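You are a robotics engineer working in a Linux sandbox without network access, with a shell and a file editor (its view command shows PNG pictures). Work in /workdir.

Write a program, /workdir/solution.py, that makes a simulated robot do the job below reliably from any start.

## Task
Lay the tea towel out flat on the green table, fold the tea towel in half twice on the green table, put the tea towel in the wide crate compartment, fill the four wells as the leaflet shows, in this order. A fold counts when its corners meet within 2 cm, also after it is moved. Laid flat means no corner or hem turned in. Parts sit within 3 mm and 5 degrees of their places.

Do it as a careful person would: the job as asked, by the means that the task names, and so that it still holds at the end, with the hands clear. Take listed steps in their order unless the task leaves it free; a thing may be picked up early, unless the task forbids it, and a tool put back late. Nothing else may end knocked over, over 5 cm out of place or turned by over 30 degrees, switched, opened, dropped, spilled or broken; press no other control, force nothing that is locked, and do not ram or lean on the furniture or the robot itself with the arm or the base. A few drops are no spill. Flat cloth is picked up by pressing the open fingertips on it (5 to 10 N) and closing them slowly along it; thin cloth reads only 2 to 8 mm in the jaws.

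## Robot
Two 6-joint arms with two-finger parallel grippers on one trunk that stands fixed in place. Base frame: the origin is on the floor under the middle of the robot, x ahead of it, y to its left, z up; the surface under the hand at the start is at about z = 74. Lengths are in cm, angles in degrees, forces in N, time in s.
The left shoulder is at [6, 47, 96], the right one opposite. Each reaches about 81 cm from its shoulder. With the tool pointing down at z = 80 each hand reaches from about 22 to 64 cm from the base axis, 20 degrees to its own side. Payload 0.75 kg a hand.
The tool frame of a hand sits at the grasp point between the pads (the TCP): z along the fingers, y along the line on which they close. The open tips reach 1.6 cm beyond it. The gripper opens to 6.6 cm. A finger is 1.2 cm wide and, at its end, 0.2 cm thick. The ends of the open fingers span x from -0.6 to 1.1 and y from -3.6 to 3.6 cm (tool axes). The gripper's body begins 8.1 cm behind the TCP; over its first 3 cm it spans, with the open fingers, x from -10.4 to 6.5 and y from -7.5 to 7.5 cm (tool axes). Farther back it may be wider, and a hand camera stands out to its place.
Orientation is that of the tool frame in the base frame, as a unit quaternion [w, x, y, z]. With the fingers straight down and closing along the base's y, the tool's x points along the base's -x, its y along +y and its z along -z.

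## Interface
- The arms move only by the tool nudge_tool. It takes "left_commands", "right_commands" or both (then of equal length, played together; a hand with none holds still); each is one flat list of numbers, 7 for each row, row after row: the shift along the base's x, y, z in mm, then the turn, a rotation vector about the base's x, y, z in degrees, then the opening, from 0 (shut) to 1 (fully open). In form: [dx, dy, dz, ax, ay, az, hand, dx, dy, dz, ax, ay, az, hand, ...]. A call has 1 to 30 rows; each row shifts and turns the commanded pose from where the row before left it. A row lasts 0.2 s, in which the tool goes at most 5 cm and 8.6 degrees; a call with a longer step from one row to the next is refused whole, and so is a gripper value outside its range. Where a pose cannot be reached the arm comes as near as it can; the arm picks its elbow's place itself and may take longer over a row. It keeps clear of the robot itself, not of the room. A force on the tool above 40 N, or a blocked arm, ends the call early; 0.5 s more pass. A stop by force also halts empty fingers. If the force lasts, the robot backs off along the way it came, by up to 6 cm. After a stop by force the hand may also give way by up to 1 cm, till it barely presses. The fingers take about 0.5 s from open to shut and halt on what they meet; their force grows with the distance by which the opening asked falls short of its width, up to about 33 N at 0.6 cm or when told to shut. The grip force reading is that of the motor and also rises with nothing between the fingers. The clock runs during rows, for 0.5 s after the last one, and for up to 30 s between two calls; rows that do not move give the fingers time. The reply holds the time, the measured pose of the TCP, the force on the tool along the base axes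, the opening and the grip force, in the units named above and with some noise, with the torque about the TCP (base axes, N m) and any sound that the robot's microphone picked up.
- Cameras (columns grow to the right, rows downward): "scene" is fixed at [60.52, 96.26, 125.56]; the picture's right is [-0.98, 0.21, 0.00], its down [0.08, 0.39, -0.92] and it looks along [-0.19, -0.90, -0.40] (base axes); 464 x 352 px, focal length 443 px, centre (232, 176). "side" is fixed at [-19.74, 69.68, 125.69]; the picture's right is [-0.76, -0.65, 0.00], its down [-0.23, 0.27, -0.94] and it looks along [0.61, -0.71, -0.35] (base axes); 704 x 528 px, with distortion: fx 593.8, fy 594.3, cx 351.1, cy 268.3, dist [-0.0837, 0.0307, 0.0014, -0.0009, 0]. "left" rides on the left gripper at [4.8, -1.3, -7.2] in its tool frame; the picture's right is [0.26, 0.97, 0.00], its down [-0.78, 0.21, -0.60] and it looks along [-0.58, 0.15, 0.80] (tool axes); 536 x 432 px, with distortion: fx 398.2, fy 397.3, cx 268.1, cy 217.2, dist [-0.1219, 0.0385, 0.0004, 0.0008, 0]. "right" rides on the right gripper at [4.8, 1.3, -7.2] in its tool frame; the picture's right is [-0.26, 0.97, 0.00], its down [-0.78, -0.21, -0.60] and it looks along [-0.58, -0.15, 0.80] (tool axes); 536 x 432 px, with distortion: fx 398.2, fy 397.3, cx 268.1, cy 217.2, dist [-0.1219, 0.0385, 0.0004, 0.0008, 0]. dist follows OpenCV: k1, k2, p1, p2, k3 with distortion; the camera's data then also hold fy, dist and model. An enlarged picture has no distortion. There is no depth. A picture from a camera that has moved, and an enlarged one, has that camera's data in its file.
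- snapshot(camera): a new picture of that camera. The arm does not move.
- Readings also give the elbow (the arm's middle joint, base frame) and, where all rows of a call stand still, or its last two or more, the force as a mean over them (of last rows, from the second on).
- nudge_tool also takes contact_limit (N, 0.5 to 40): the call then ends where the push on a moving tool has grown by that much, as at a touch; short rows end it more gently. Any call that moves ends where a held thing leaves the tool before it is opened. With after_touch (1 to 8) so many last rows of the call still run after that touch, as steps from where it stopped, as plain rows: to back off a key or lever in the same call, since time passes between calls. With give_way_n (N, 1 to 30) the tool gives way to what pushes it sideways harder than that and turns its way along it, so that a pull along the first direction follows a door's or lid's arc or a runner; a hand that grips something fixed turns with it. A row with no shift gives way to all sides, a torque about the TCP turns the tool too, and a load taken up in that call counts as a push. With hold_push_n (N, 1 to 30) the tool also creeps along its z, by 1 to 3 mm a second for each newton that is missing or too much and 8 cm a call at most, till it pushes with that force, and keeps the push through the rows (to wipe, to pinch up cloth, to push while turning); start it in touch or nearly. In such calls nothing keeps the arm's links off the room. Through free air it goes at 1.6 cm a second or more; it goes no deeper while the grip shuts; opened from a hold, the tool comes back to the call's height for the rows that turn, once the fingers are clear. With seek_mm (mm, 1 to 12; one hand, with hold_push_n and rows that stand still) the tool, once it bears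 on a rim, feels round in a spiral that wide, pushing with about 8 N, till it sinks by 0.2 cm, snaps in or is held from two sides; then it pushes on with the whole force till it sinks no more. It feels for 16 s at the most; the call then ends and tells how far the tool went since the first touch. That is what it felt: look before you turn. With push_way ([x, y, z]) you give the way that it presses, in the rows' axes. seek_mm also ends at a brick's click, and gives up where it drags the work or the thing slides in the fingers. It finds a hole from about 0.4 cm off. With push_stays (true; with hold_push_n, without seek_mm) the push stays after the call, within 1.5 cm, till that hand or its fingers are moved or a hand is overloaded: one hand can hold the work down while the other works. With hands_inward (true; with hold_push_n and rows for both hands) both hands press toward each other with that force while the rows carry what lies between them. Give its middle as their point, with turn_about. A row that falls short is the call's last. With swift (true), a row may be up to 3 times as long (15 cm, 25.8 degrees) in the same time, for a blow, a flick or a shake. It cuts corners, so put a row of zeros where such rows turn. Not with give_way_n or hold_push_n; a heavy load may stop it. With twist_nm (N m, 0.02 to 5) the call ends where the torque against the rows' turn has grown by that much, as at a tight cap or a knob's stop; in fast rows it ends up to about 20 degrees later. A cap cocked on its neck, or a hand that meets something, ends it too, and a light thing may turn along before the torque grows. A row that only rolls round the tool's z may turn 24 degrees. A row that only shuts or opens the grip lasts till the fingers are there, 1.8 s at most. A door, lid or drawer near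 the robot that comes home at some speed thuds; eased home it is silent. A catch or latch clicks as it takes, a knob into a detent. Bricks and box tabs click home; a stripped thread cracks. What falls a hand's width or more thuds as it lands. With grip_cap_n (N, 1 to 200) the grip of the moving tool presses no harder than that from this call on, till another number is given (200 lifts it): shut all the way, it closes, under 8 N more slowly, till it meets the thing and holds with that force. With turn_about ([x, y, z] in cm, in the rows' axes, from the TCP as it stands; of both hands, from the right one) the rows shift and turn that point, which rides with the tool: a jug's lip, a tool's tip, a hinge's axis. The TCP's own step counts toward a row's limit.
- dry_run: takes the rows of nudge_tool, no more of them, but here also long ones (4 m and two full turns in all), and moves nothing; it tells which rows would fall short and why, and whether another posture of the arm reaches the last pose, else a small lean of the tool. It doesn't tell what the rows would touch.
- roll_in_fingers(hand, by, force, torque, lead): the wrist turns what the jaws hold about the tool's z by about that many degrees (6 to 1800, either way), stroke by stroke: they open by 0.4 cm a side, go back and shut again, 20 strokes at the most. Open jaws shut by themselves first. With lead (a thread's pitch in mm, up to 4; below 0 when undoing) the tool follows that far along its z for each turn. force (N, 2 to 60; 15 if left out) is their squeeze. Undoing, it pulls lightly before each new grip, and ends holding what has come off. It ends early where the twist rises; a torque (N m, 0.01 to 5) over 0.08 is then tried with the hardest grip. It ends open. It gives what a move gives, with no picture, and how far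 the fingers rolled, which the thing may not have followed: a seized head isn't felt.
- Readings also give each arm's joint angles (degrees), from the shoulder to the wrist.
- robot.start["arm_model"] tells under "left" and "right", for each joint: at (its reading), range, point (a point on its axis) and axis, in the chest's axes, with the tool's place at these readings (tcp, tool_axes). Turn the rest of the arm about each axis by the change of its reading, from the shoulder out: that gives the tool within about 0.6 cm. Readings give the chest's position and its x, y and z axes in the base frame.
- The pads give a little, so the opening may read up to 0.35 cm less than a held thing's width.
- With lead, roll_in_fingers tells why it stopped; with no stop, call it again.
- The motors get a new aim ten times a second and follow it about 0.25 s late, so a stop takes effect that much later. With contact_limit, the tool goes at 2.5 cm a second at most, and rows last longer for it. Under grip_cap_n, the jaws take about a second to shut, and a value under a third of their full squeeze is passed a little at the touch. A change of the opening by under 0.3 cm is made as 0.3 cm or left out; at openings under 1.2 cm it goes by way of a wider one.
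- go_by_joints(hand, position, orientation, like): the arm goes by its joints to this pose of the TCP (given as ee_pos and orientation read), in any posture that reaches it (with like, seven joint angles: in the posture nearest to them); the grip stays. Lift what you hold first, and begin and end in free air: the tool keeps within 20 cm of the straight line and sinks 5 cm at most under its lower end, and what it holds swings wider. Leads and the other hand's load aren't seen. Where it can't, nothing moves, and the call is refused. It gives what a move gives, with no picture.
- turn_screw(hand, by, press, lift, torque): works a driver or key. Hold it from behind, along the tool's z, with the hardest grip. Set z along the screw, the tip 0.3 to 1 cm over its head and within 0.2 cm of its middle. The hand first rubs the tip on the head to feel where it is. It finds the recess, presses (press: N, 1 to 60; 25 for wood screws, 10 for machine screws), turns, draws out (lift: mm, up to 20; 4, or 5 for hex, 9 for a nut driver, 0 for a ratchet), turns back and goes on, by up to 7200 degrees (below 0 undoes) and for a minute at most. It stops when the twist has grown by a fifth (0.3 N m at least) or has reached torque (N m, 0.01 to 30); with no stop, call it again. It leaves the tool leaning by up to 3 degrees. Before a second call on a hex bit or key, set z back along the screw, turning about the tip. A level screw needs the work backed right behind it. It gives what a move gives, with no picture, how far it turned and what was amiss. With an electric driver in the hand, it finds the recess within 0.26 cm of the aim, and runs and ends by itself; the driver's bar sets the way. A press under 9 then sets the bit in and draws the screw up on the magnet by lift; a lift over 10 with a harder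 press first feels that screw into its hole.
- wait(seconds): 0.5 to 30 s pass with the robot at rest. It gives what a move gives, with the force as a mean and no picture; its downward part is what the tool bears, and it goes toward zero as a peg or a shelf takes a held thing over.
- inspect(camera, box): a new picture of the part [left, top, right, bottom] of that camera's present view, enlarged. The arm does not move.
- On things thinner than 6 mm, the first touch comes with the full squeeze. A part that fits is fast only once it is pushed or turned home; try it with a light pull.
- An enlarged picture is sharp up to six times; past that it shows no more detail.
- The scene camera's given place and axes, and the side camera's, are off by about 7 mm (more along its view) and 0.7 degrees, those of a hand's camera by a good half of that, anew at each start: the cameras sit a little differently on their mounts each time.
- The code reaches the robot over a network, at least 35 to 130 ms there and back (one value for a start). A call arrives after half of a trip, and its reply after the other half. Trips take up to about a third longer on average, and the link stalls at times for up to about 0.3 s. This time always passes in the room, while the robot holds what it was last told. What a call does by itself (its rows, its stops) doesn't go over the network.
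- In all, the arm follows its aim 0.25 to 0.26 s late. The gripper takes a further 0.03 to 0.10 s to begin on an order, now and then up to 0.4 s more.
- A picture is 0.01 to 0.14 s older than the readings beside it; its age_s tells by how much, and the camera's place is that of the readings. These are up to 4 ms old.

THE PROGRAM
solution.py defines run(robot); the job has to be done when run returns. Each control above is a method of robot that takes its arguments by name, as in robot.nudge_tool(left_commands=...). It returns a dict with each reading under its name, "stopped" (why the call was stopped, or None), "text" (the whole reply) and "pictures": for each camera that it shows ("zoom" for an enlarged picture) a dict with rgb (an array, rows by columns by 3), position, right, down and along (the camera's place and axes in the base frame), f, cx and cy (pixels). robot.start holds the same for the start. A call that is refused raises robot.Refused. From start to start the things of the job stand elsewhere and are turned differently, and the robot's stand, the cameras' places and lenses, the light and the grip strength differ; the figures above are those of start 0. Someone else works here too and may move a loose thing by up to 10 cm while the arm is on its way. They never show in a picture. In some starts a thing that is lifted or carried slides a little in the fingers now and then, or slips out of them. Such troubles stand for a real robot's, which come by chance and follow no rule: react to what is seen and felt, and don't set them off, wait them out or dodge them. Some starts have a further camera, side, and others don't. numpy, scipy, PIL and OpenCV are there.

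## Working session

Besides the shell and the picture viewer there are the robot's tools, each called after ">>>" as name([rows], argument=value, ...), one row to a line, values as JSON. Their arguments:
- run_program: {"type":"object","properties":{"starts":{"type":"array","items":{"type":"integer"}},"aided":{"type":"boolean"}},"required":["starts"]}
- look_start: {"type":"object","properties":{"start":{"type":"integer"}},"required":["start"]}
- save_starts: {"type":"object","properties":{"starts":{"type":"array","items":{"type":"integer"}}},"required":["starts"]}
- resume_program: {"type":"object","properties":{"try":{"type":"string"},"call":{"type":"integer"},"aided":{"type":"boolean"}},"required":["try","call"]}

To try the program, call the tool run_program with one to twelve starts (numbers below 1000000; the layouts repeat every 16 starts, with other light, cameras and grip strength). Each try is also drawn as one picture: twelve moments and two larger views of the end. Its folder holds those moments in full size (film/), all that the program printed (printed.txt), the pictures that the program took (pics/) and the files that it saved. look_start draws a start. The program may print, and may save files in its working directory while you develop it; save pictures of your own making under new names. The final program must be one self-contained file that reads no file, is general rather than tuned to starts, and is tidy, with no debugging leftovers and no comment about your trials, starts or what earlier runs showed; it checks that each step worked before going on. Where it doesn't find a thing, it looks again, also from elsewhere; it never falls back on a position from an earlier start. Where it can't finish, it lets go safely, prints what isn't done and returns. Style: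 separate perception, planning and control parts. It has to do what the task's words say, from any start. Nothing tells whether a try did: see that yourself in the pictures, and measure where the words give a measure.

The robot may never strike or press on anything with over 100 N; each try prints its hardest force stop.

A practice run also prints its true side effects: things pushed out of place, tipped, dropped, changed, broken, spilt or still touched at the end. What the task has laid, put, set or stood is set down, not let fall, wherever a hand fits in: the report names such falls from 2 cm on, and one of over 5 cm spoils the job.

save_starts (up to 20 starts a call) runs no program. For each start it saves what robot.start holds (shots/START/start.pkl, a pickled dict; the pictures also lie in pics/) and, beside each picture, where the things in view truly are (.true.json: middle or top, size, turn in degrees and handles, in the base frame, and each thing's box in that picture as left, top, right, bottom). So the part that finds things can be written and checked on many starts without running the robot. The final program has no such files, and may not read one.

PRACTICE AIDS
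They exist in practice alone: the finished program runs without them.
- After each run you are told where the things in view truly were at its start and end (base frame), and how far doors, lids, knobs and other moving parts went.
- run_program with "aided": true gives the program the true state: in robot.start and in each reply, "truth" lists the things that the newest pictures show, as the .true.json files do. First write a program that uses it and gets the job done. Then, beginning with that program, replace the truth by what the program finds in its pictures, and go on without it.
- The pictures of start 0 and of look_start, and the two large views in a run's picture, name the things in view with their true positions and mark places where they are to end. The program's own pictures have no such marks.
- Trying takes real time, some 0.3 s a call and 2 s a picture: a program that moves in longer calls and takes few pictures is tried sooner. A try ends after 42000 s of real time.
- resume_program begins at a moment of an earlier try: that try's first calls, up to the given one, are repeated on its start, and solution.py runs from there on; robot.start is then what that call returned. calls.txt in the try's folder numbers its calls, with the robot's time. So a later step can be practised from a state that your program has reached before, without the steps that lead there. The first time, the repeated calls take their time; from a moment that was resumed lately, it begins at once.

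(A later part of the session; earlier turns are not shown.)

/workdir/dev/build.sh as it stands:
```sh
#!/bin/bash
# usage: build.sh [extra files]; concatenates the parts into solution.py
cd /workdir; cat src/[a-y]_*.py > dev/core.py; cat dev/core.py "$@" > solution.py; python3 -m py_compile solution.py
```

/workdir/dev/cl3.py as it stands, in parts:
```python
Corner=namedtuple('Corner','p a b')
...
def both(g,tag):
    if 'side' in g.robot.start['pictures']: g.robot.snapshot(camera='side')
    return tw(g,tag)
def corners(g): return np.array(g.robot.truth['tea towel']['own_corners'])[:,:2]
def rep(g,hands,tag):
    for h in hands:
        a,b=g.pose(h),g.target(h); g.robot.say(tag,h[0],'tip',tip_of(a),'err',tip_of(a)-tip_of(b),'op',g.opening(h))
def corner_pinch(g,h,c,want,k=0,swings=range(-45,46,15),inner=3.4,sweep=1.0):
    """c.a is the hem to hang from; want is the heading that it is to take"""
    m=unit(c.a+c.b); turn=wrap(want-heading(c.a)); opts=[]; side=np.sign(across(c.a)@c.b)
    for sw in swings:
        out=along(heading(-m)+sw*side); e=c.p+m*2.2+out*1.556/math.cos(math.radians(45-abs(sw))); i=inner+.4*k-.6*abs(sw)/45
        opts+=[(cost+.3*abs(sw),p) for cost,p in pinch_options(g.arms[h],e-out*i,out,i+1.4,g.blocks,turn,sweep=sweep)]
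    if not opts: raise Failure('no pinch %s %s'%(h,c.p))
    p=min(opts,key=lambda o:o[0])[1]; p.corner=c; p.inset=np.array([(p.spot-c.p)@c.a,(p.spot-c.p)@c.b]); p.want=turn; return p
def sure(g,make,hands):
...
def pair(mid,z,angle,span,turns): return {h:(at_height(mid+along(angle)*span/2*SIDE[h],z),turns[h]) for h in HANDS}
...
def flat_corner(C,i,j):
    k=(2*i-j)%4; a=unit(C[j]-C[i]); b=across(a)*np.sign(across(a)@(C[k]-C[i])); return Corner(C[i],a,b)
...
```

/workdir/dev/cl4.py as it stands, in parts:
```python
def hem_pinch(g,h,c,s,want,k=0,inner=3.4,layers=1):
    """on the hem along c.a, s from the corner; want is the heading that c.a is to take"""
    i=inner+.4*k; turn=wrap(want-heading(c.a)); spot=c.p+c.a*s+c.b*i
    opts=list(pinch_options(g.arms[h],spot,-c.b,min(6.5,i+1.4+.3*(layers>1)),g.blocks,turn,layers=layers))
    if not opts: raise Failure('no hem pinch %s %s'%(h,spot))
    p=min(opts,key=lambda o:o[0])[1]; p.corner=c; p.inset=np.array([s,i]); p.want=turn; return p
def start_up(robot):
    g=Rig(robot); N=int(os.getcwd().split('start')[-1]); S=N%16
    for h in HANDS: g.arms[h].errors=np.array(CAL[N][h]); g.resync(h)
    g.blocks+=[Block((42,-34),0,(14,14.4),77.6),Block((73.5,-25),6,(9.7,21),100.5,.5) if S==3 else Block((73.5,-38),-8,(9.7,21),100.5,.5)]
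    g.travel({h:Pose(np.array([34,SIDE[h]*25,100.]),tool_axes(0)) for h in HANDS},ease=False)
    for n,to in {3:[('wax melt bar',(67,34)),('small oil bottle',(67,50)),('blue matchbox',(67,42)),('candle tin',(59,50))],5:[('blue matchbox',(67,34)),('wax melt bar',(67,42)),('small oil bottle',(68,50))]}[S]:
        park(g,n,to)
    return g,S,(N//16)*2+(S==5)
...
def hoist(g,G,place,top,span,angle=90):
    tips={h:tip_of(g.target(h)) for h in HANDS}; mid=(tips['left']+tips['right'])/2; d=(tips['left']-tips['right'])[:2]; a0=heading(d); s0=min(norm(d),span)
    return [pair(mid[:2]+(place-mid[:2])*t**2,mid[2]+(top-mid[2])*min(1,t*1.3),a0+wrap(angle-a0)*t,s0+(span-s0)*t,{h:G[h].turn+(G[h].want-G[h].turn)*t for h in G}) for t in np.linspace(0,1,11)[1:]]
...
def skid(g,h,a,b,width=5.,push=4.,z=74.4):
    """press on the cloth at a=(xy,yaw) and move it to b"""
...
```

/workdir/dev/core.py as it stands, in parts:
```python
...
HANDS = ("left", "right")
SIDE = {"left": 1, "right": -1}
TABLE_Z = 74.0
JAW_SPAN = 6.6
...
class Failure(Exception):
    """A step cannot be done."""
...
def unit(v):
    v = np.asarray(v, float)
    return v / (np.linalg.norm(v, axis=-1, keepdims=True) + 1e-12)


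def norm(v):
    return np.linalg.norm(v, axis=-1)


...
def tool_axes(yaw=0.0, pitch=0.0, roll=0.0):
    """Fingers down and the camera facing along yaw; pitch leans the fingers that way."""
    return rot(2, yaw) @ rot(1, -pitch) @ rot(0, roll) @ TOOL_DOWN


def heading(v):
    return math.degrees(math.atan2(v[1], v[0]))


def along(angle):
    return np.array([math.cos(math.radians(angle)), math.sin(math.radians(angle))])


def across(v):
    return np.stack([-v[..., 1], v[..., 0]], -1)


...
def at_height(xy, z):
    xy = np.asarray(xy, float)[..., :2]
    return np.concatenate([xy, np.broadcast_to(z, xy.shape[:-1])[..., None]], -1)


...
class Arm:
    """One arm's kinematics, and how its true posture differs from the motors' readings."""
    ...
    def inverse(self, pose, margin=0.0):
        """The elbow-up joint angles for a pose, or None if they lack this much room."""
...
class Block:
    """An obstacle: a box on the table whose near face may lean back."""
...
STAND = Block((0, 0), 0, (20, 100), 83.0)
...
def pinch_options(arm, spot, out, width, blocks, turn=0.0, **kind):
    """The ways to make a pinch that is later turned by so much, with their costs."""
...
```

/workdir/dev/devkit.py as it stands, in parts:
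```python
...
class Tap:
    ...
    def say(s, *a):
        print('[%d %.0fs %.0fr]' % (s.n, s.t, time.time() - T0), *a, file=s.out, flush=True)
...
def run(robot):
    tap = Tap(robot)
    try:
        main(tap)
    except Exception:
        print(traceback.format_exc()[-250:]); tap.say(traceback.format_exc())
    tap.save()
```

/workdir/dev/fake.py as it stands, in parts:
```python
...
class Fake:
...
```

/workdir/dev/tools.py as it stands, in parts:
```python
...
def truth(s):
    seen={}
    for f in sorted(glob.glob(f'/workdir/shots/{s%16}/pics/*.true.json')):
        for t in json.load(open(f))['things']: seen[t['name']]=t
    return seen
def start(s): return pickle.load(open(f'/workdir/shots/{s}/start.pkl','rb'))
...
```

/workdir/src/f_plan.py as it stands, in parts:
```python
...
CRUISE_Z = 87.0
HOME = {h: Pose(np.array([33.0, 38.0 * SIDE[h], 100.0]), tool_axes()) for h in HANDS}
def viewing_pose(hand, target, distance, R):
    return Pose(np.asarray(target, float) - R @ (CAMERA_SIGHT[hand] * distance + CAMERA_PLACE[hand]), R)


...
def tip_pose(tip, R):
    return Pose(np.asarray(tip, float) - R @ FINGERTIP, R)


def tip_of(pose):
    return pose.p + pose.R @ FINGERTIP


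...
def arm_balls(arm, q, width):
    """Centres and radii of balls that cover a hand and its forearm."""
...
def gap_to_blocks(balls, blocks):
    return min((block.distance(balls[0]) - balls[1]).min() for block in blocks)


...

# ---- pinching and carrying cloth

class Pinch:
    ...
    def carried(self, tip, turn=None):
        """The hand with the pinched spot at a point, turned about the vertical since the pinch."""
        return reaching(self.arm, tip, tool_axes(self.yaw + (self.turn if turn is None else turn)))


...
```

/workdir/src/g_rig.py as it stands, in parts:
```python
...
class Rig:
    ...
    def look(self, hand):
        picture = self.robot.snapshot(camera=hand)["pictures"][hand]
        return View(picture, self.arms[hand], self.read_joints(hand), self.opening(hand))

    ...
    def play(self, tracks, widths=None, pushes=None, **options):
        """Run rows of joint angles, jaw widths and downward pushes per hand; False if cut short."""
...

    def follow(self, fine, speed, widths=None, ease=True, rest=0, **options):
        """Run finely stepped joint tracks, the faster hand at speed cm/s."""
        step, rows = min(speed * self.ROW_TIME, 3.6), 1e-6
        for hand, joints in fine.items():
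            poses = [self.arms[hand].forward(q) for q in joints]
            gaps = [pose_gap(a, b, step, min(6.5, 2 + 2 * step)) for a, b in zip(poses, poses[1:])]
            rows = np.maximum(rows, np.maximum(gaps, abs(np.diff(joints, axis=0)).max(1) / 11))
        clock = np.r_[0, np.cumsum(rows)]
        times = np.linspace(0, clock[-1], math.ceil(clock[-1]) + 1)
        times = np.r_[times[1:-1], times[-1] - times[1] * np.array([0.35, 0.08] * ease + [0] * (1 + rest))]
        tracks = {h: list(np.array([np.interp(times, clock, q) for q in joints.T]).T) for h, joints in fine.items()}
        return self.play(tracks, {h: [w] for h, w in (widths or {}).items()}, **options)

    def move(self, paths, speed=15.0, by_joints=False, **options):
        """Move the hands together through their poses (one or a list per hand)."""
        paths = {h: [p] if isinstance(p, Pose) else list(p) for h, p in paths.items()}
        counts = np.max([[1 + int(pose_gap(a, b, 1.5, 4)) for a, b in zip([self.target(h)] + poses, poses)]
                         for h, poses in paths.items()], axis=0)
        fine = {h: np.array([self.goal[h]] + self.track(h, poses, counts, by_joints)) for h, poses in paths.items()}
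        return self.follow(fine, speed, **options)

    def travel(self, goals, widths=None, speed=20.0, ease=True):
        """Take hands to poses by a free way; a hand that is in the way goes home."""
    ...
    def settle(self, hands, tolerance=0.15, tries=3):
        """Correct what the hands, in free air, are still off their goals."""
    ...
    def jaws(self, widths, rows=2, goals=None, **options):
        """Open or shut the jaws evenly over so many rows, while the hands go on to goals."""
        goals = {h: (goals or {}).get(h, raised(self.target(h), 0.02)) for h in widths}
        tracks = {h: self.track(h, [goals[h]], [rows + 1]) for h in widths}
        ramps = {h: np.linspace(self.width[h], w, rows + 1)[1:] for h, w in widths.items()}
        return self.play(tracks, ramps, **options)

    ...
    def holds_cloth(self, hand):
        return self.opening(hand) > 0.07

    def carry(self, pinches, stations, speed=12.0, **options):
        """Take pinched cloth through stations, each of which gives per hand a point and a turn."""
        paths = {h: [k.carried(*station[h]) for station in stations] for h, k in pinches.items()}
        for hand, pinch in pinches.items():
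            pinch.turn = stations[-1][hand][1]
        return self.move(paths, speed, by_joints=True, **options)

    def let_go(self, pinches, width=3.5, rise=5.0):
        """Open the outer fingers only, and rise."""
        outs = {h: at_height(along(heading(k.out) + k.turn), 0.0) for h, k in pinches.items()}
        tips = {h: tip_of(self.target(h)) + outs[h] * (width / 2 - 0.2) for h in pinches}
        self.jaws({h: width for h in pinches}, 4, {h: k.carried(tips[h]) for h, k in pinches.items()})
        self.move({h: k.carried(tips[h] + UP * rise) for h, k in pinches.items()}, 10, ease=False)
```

View /workdir/view/a.png

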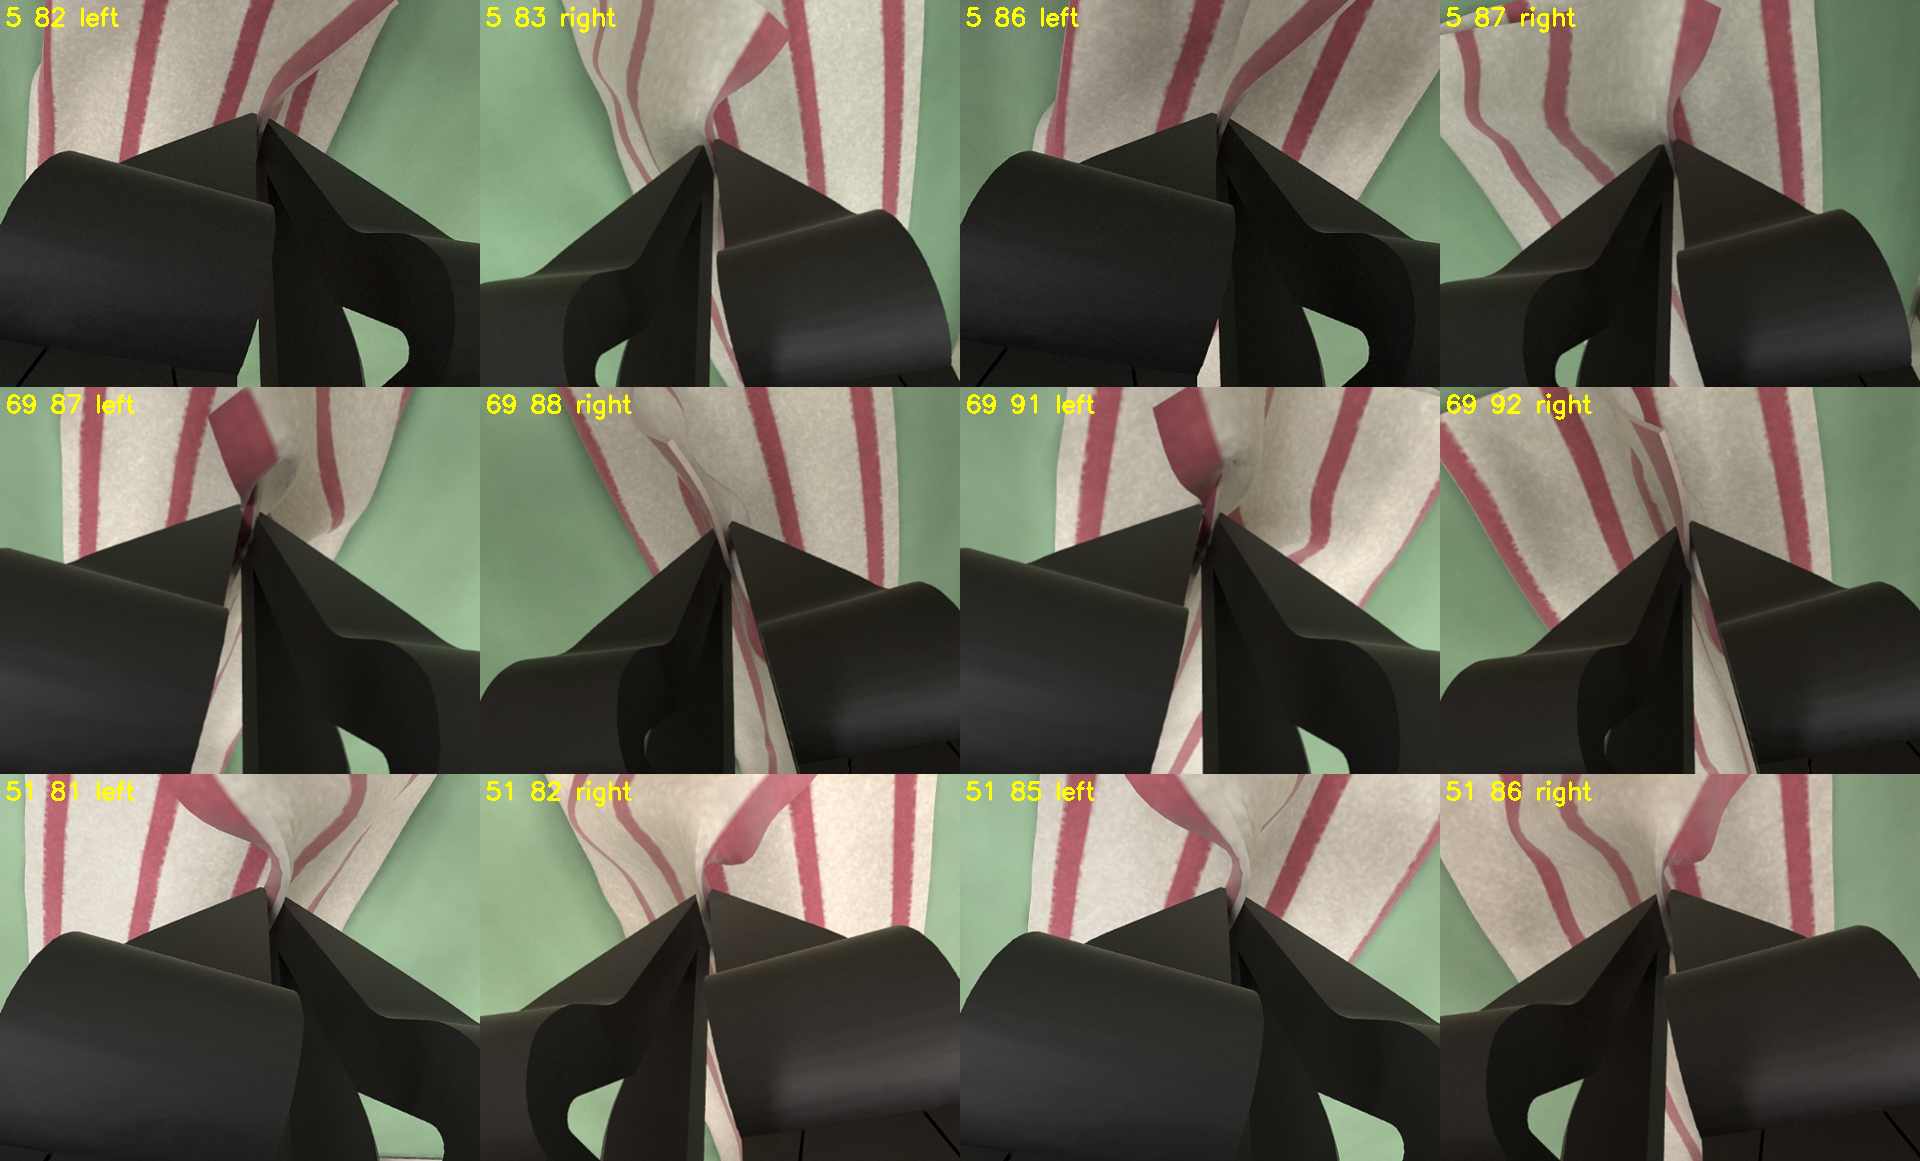

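```bash
cd /workdir; python3 - <<'E'
import re
s=open('src/g_rig.py').read()
s=s.replace('''    def follow(self, fine, speed, widths=None, ease=True, rest=0, **options):
        """Run finely stepped joint tracks, the faster hand at speed cm/s."""''','''    def follow(self, fine, speed, widths=None, ease=True, calm=False, **options):
        """Run finely stepped joint tracks at speed cm/s; calm ones do not set hanging cloth swinging."""''')
s=s.replace('''        times = np.r_[times[1:-1], times[-1] - times[1] * np.array([0.35, 0.08] * ease + [0] * (1 + rest))]
        tracks = {h: list(np.array([np.interp(times, clock, q) for q in joints.T]).T) for h, joints in fine.items()}
        return self.play(tracks, {h: [w] for h, w in (widths or {}).items()}, **options)''','''        times = np.r_[times[1:-1], times[-1] - times[1] * np.array([0.35, 0.08] * (ease and not calm) + [0])]
        times = np.pad(times, 3 * calm, constant_values=(0, times[-1]))
        window = np.ones(4) / 4 if calm else np.ones(1)
        tracks = {h: list(np.array([np.convolve(np.interp(times, clock, q), window, "valid") for q in joints.T]).T)
                  for h, joints in fine.items()}
        return self.play(tracks, {h: [w] for h, w in (widths or {}).items()}, **options)''')
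open('src/g_rig.py','w').write(s)
s=open('src/f_plan.py').read()
s=s.replace('''# ---- pinching and carrying cloth''','''def plan_look(arm, target, distance, blocks):
    """A clear pose from which a hand's camera looks at a point as steeply as reach allows."""
    target = at_height(target, TABLE_Z) if len(target) == 2 else np.asarray(target, float)
    bearing = heading(target - arm.shoulder)
    for pitch, swing in itertools.product(range(-24, 49, 4), (0, -30, 30)):
        pose = viewing_pose(arm.hand, target, distance, tool_axes(bearing + swing, pitch))
        q = arm.inverse(pose, 2)
        if q is not None and pose.p[2] > CRUISE_Z - 2 and gap_to_blocks(arm_balls(arm, q, JAW_SPAN), blocks) > 2:
            return pose
    if distance > 60:
        raise Failure(f"the {arm.hand} hand cannot look at {np.round(target)}")
    return plan_look(arm, target, distance + 6, blocks)


# ---- pinching and carrying cloth''')
open('src/f_plan.py','w').write(s)
E
cat > dev/cl5.py <<'E'
def hem_of(C,d):
    """indices of the left and right corner of the near (d=1) or far (d=-1) long hem"""
    a,b=sorted([(1,2),(0,3)],key=lambda p:d*C[list(p),0].sum())[0]
    return (a,b) if C[a,1]>C[b,1] else (b,a)
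def look4(g,tag,xs,y,half=19):
    for x in xs:
        g.travel({h:plan_look(g.arms[h],(x,y+SIDE[h]*half),34,g.blocks) for h in HANDS},{h:6.6 for h in HANDS}); [g.look(h) for h in HANDS]
    return tw(g,tag)
def take_hem(g,s,d,inner=3.1):
    def make(h,k):
        C=corners(g); i,j=hem_of(C,d); return hem_pinch(g,h,flat_corner(C,*((i,j) if h=='left' else (j,i))),s,-90*SIDE[h],k,inner)
    return sure(g,make,HANDS)
def sheet_of(G): return 45.1-sum(k.inset[0] for k in G.values()), 30.4-np.mean([k.inset[1] for k in G.values()]), {h:G[h].want for h in G}
def hang(g,G,x0,y,d):
    span,L,T=sheet_of(G); top=74+L+4
    g.carry(G,hoist(g,G,np.array([x0+d*12,y]),top,span)+[pair(np.array([x0,y]),top,90,span,T)],16,calm=True); both(g,'hung')
    return lambda a,z:pair(np.array([x0+d*a,y]),74+z,90,span,T)
def flip_lay(g,G,y,d,speed):
    span,L,T=sheet_of(G); at=hang(g,G,44.5-d*16.5,y,d); D=L+3.5
    g.carry(G,[at(1,L+2.5),at(10,L-2.5),at(D-7,6),at(D-1,1.7),at(D,1.1)],speed,calm=True); rep(g,G,'laid'); tw(g,'laid'); g.let_go(G)
    return look4(g,'lay',(56,33)[::d],y)
def flatten(g,S,s,speed,y=12):
    o={3:65,5:62}[S]; tw(g,'parked')
    def make(h,k):
        if h=='left': return corner_pinch(g,h,Corner(corners(g)[2],along(o-135),along(o+135)),0,k)
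        return hem_pinch(g,h,Corner(corners(g)[3],along(42),along(132)),s,180,k,3.1)
    G=sure(g,make,HANDS); span=29.5-2.4-s
    g.carry(G,hoist(g,G,np.array([43,-11]),119.5,span,180),18,calm=True); tw(g,'hang'); T={h:G[h].want for h in G}
    g.carry(G,[pair(np.array([43,-11+d]),z,180,span,T) for d,z in((7,114),(17,102))],14,calm=True); g.jaws({'right':6.6})
    g.move({'left':[G['left'].carried(np.array([31,11,97.])),G['left'].carried(np.array([31,17,94.]))],'right':[G['right'].carried(np.array([54,-6,106.])),viewing_pose('right',(36,-6,74),34,tool_axes(45,0))]},20,True); g.look('right'); C=tw(g,'let go')
    def make(h,k):
        C=corners(g); b=unit(C[0]-C[1]); return hem_pinch(g,h,Corner(C[1],across(b),b),s,90,k,3.1)
    G['right']=sure(g,make,['right'])['right']; L=G['left']; L.inset=L.inset[::-1]
    C=flip_lay(g,G,y,1,speed); d=1
    if max(abs(norm(C-np.roll(C,1,0))-[45,30.3,45,30.3]))>1.4:
        d=-1 if norm(C[1]-C[2])>norm(C[0]-C[3]) else 1; g.robot.say('AGAIN',d)
        flip_lay(g,take_hem(g,s,d),y,d,speed)
    return d
def fold1(g,s,d,apex,speed,y=13.5):
    idx=hem_of(corners(g),-d); G=take_hem(g,s,d); tw(g,'gripped'); span,L,T=sheet_of(G); R=L-15.2; at=hang(g,G,39.5-d*10.5,y,d)
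    g.carry(G,[at(1,L+2.5),at(10,L-2.5),at(10+R+1,R-2)],speed,calm=True); C=tw(g,'flipped')
    def arc(C,a,z):
        l,r=C[idx[0]],C[idx[1]]; u=unit(l-r); b=-across(u)*d; phi=np.clip(heading(u)-90,-6,6)
        foot=r+u*(y-r[1])/u[1]; mid=np.array([foot[0]+d*15,y])-b*(15-(30.4-L)+.2-a)
        return pair(mid,74+z,90+phi,span,{h:T[h]+phi for h in T})
    g.carry(G,[arc(C,R+1,apex*R),arc(C,.6*R,(apex-.15)*R)],10); [g.look(h) for h in G]; C=tw(g,'over0')
    g.carry(G,[arc(C,.28*R,.52*R)],10); [g.look(h) for h in G]; C=tw(g,'over')
    g.carry(G,[arc(C,.06*R,.25*R),arc(C,0,1.)],7); rep(g,G,'down'); [g.look(h) for h in G]; tw(g,'held1')
    g.let_go(G,rise=7); C=look4(g,'FOLD1',(39,),y); g.robot.say('GAP1',*[(C[3-i]-C[i])*[d,1] for i in idx])
def transfer(g,u,side,inner):
    h='right'; c=corners(g).mean(0); w=-across(u)*(1 if c[0]<37 else -1); mid=c+w*7.4+u*11; box=np.array([42,-30.5]); y0=-55
    skid(g,'left',(mid,y0+heading(u)-90),(np.array([41.,2]),y0),6.,4.,74.6); sg=np.sign(w[0])
    g.travel({'left':HOME['left'],h:plan_look(g.arms[h],(41,-3),32,g.blocks)},{x:6.6 for x in HANDS}); g.look(h); C=both(g,'SKID'); g.robot.say('GAPs',C-C.mean(0),round(norm(C[:,None]-C).max(),2))
    def make(h,k):
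        C=corners(g); c=C.mean(0); return hem_pinch(g,h,Corner(np.array([c[0],C[:,1].min()]),along(90-90*sg),along(90)),side,90*sg+(0 if sg>0 else 0),k,inner+min(1,np.ptp(C[:,1])),4)
    G=sure(g,make,[h]); k=G[h]; g.look(h); both(g,'gripped3'); p=tip_of(g.target(h)); inner=k.inset[1]
    at=lambda x,y,z,t=0:{h:(np.array([x,y,74.5+z]),90*t)}
    L=22.5-inner; a=box[0]-15; b=box[0]+11.6-inner; y=box[1]+.8+(side-7.6)*sg
    g.carry(G,[at(p[0],p[1]+2,8),at(p[0],p[1]+8,L+2),at(p[0],p[1]+6,L+6,.1),at((p[0]+a)/2,(p[1]+y)/2,L+6,.5),at(a+5,y,L+6,1),at(a+4,y,L+2,1)],12,calm=True); both(g,'hang3')
    g.carry(G,[at(a+(b-a)*.35,y,L-1.5,1),at(a+(b-a)*.8,y,8,1),at(b,y,3.5,1),at(b,y,1.2,1)],8)
    both(g,'held3'); g.let_go(G,3,10); C=tw(g,'MOVED'); g.robot.say('GAP3',C-C.mean(0),round(norm(C[:,None]-C).max(),2))
    g.travel({h:plan_look(g.arms[h],box,34,g.blocks)},{h:6.6}); g.look(h); both(g,'end')
def fold2E(g,d,side=7.4,over=3.6,tilt=35,apex=16,edge=55.):
    h='left'
    def axis(C):
        Rt,Lf=sorted([(C[0]+C[1])/2,(C[2]+C[3])/2],key=lambda p:p[1]); return Rt,Lf,unit(Lf-Rt)
    Rt,Lf,u=axis(corners(g)); a=Lf-across(u)*7.4*d-u*5.8
    g.travel({'right':HOME['right']},ease=False)
    skid(g,h,(a,heading(u)-180),(np.array([37.,edge+over-5.8]),-90))
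    g.travel({h:plan_look(g.arms[h],(37,edge-2),28,g.blocks),'right':plan_look(g.arms['right'],(37,edge+over-43),30,g.blocks)},{x:6.6 for x in HANDS}); [g.look(x) for x in HANDS]; C=both(g,'overhang')
    Rt,Lf,u=axis(C); w=-across(u)*d; gap=.9; t=(edge+gap-(Rt+w*side)[1])/u[1]; tip=Rt+w*side+u*t; inner=45-t; yaw=heading(u)-90; g.robot.say('inner',inner,tip)
    P=lambda xy,z,roll,yaw=yaw:tip_pose(at_height(xy,z),tool_axes(yaw,0,roll))
    g.travel({h:P(tip+u*7,87,-78),'right':HOME['right']},{h:6.2},ease=False); g.move({h:[P(tip+u*7,73.7,-78),P(tip+u*1,73.7,-78)]},12); g.settle([h],.2,2); g.look(h)
    g.move({h:P(tip,73.7,-78)},6); g.jaws({h:0},6,{h:P(tip,74.3,-78)}); g.play({h:[g.goal[h]]*2}); rep(g,[h],'edge grip'); g.look(h); C=both(g,'gripped2')
    if not g.holds_cloth(h): raise Failure('no edge grip')
    R=22.5-inner
    def arc(C,a,z,roll):
        c=axis(C)[0] if not idx else C[idx].mean(0); v=unit(tip-w*side-c); return P(c-across(v)*side*d+v*(inner+a),74+z,roll,heading(v)-90)
    idx=[0,1] if C[0,1]<C[3,1] else [2,3]
    g.move({h:[arc(C,2*R-1,2.5,-68),arc(C,2*R-5,7,-50),arc(C,2*R-12,apex*.8,-25),arc(C,R,apex,-5)]},12,True); g.look(h); C=both(g,'apex2')
    g.move({h:[arc(C,11,apex*.8,15),arc(C,4,7.5,tilt-8)]},10,True); g.look(h); C=both(g,'over2')
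    g.move({h:[arc(C,.3,3.5,tilt),arc(C,-.2,1.0,tilt)]},7,True); rep(g,[h],'down'); g.look(h); both(g,'held2')
    g.jaws({h:1.6},3,{h:arc(C,.2,1.4,tilt)}); g.move({h:[arc(C,-inner-1,1.6,tilt-10),arc(C,-inner-3,6,tilt-25)]},7,ease=False)
    C=both(g,'FOLD2'); g.robot.say('GAP2',C-C.mean(0),round(norm(C[:,None]-C).max(),2)); c=C.mean(0)
    g.travel({h:plan_look(g.arms[h],(37,c[1]+8),32,g.blocks)},{h:6.6}); g.look(h); return u
E
sed -i 's/side,90\*sg+(0 if sg>0 else 0),k/side,180-90*sg,k/' dev/cl5.py
cat > dev/e14.py <<'E'
def main(robot):
    g,S,K=start_up(robot); J=K//2; s=(1.7,2.4,3.1)[J%3]; apex=(.85,1.)[(J//3+K)%2]; speed=(9,16)[J//3]; side=(7.4,5.)[K%2]; inner=(3.6,4.2)[J%2]
    robot.say('variant',dict(s=s,apex=apex,speed=speed,side=side,inner=inner))
    d=flatten(g,S,s,speed); robot.say('FLAT CALL',robot.n); fold1(g,s,d,apex,speed); robot.say('FOLD1 CALL',robot.n)
    C=corners(g)
    if max(norm(C-C[::-1]))>3: return
    u=fold2E(g,d); robot.say('FOLD2 CALL',robot.n); transfer(g,u,side,inner)
E
cat > dev/t9.py <<'E'
from fake import *
import os,time
for n in map(int,sys.argv[1:]):
    os.makedirs(f'/tmp/start{n}',exist_ok=True); os.chdir(f'/tmp/start{n}'); t0=time.time()
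    f=Fake(n%16); sol.np.set_printoptions(precision=2); cnt=[0]; far=n%16==5
    def tw(g,tag):
        if tag=='lay': cnt[0]+=1; tag+=str(cnt[0])
        x=48 if far else 32
        T=g.robot.truth['tea towel']; C={'let go':[(59,-10),(29,-10),(31,17),(53,0)],'lay1':[(30,-10.5+2*far),(60.3,-10.5),(60.3,34.5),(30,34.5)],'lay2':[(59,-10.5),(29,-10.5),(29,34.5),(59,34.5)],'flipped':[(x,-10),(x,-10),(x+1,35),(x+1,35)],'overhang':[(44.4 if far else 30,13.6)]*2+[(44.4 if far else 30,58)]*2,'FOLD2':[(44.4 if far else 30,13.6)]*4,'SKID':[(48.5 if far else 33.5,-9)]*4}.get(tag)
        if C: g.robot.truth['tea towel']=dict(T,own_corners=[list(c)+[74] for c in C],corners=[[30,-9,74],[52,-9,74],[52,6,74],[30,6,74]])
        return np.array(g.robot.truth['tea towel']['own_corners'],float)[:,:2]
    sol.tw=tw; sol.run(f); print(n,f.t,time.time()-t0)
E
dev/build.sh dev/devkit.py dev/cals2.py dev/cl3.py dev/cl4.py dev/cl5.py dev/e14.py; cd dev; python3 t9.py 3 5 35 85; grep -h -E 'down|laid|TRY|AGAIN' /tmp/start5/dev.txt | cut -c1-150
```

```text
3 136.40000000000006 1.1520519256591797
^^^^^^^^^^^^^^^^^^^^^^^^^^^
  File "/workdir/solution.py", line 820, in hem_pinch
    if not opts: raise Failure('no hem pinch %s %s'%(h,spot))
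                 ^^^^^^^^^^^^^^^^^^^^^^^^^^^^^^^^^^^^^^^^^^^^
sol.Failure: no hem pinch right [57.2 -8.8]

5 95.40000000000002 0.8473606109619141
35 136.20000000000005 1.1737642288208008
^^^^^^^^^^^^^^^^^^^^^^^^^^^
  File "/workdir/solution.py", line 820, in hem_pinch
    if not opts: raise Failure('no hem pinch %s %s'%(h,spot))
                 ^^^^^^^^^^^^^^^^^^^^^^^^^^^^^^^^^^^^^^^^^^^^
sol.Failure: no hem pinch right [57.2 -7.4]

85 92.80000000000001 0.8102102279663086
[24 49s 2r] TRY 0 {'left': (0.2, 4.8, 3, 1.0), 'right': (0.2, 4.5, 9, 1.0)}
[34 75s 2r] TRY 0 {'right': (0.2, 4.5, 0, 1.0)}
[37 85s 2r] laid l tip [59.14 32.5  75.09] err [-0.01  0.01 -0.01] op 0.2
[37 85s 2r] laid r tip [59.12 -8.49 75.09] err [-0.02  0.01 -0.01] op 0.2
[45 95s 2r] AGAIN -1
```

```bash
cd /workdir/dev; python3 - <<'E'
from tools import *
from core import *
st=start(5); A={h:Arm(h,st) for h in HANDS}
crate=Block((42,-34),0,(14,14.4),77.6); easel=Block((73.5,-25),6,(9.7,21),100.5,.5)
for name,blocks in (('free',[STAND]),('crate',[STAND,crate]),('both',[STAND,crate,easel])):
  print(name)
  for y in (-4,-8,-12,-16):
    print(y,[[(round(p.yaw),p.pitch) for c,p in pinch_options(A['right'],np.array([x,y]),np.array([1.,0]),4.5,blocks)] for x in (48,51,54,57)])
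print([[(round(p.yaw),p.pitch) for c,p in pinch_options(A['left'],np.array([57,y]),np.array([1.,0]),4.5,blocks)] for y in (15,25,33)])
for x in (28,29,30,31,32,33): print(x,[[(round(p.yaw),p.pitch) for c,p in pinch_options(A[h],np.array([x,y]),np.array([-1.,0]),4.5,[STAND])] for h,y in (('left',33),('left',18),('right',-8),('right',-24))])
E
```

```text
free
-4 [[(90, 12), (-90, -9)], [(90, 21), (-90, -21)], [(90, 42)], []]
-8 [[(90, 0), (-90, 0)], [(90, 9), (-90, -9)], [(90, 24), (-90, -21)], []]
-12 [[(90, 0), (-90, 0)], [(90, 0), (-90, 0)], [(90, 12), (-90, -9)], [(90, 30), (-90, -27)]]
-16 [[(90, 0), (-90, 0)], [(90, 0), (-90, 0)], [(90, 0), (-90, 0)], [(90, 15), (-90, -15)]]
crate
-4 [[(90, 12), (-90, -9)], [(90, 21), (-90, -21)], [(90, 42)], []]
-8 [[(90, 0), (-90, 0)], [(90, 9), (-90, -9)], [(90, 24), (-90, -21)], []]
-12 [[(90, 0), (-90, 0)], [(90, 0), (-90, 0)], [(90, 12), (-90, -9)], [(90, 30), (-90, -27)]]
-16 [[(90, 0), (-90, 0)], [(90, 0), (-90, 0)], [(90, 0), (-90, 0)], [(90, 15), (-90, -15)]]
both
-4 [[(90, 12), (-90, -9)], [(90, 21), (-90, -21)], [(90, 42)], []]
-8 [[(90, 0), (-90, 0)], [(90, 9), (-90, -9)], [(90, 24), (-90, -21)], []]
-12 [[(90, 0), (-90, 0)], [(90, 0), (-90, 0)], [(90, 12), (-90, -9)], []]
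-16 [[(90, 0), (-90, 0)], [(90, 0), (-90, 0)], [(90, 0), (-90, 0)], [(90, 15), (-90, -15)]]
[[(90, -18), (-90, 18)], [(90, 0), (-90, 0)], [(90, 0), (-90, 0)]]
28 [[], [], [], []]
29 [[], [], [], []]
30 [[(-90, 0), (90, 0)], [(-90, 0), (90, 0)], [(-90, 0), (90, 0)], [(-90, 0), (90, 0)]]
31 [[(-90, 0), (90, 0)], [(-90, 0), (90, 0)], [(-90, 0), (90, 0)], [(-90, 0), (90, 0)]]
32 [[(-90, 0), (90, 0)], [(-90, 0), (90, 0)], [(-90, 0), (90, 0)], [(-90, 0), (90, 0)]]
33 [[(-90, 0), (90, 0)], [(-90, 0), (90, 0)], [(-90, 0), (90, 0)], [(-90, 0), (90, 0)]]
```

```bash
cd /workdir; sed -i "s/d=-1 if norm(C\[1\]-C\[2\])>norm(C\[0\]-C\[3\]) else 1; g.robot.say('AGAIN',d)/g.robot.say('AGAIN',d)/" dev/cl5.py; sed -i 's/far=n%16==5/far=False/; s/(30,-10.5+2\*far)/(30,-10.5+2*(n%16==5))/' dev/t9.py; dev/build.sh dev/devkit.py dev/cals2.py dev/cl3.py dev/cl4.py dev/cl5.py dev/e14.py; cd dev; python3 t9.py 3 5 35 85
```

```text
3 136.40000000000006 1.0177829265594482
5 155.00000000000003 1.338726282119751
35 136.20000000000005 0.9598715305328369
85 148.8 1.1514484882354736
```

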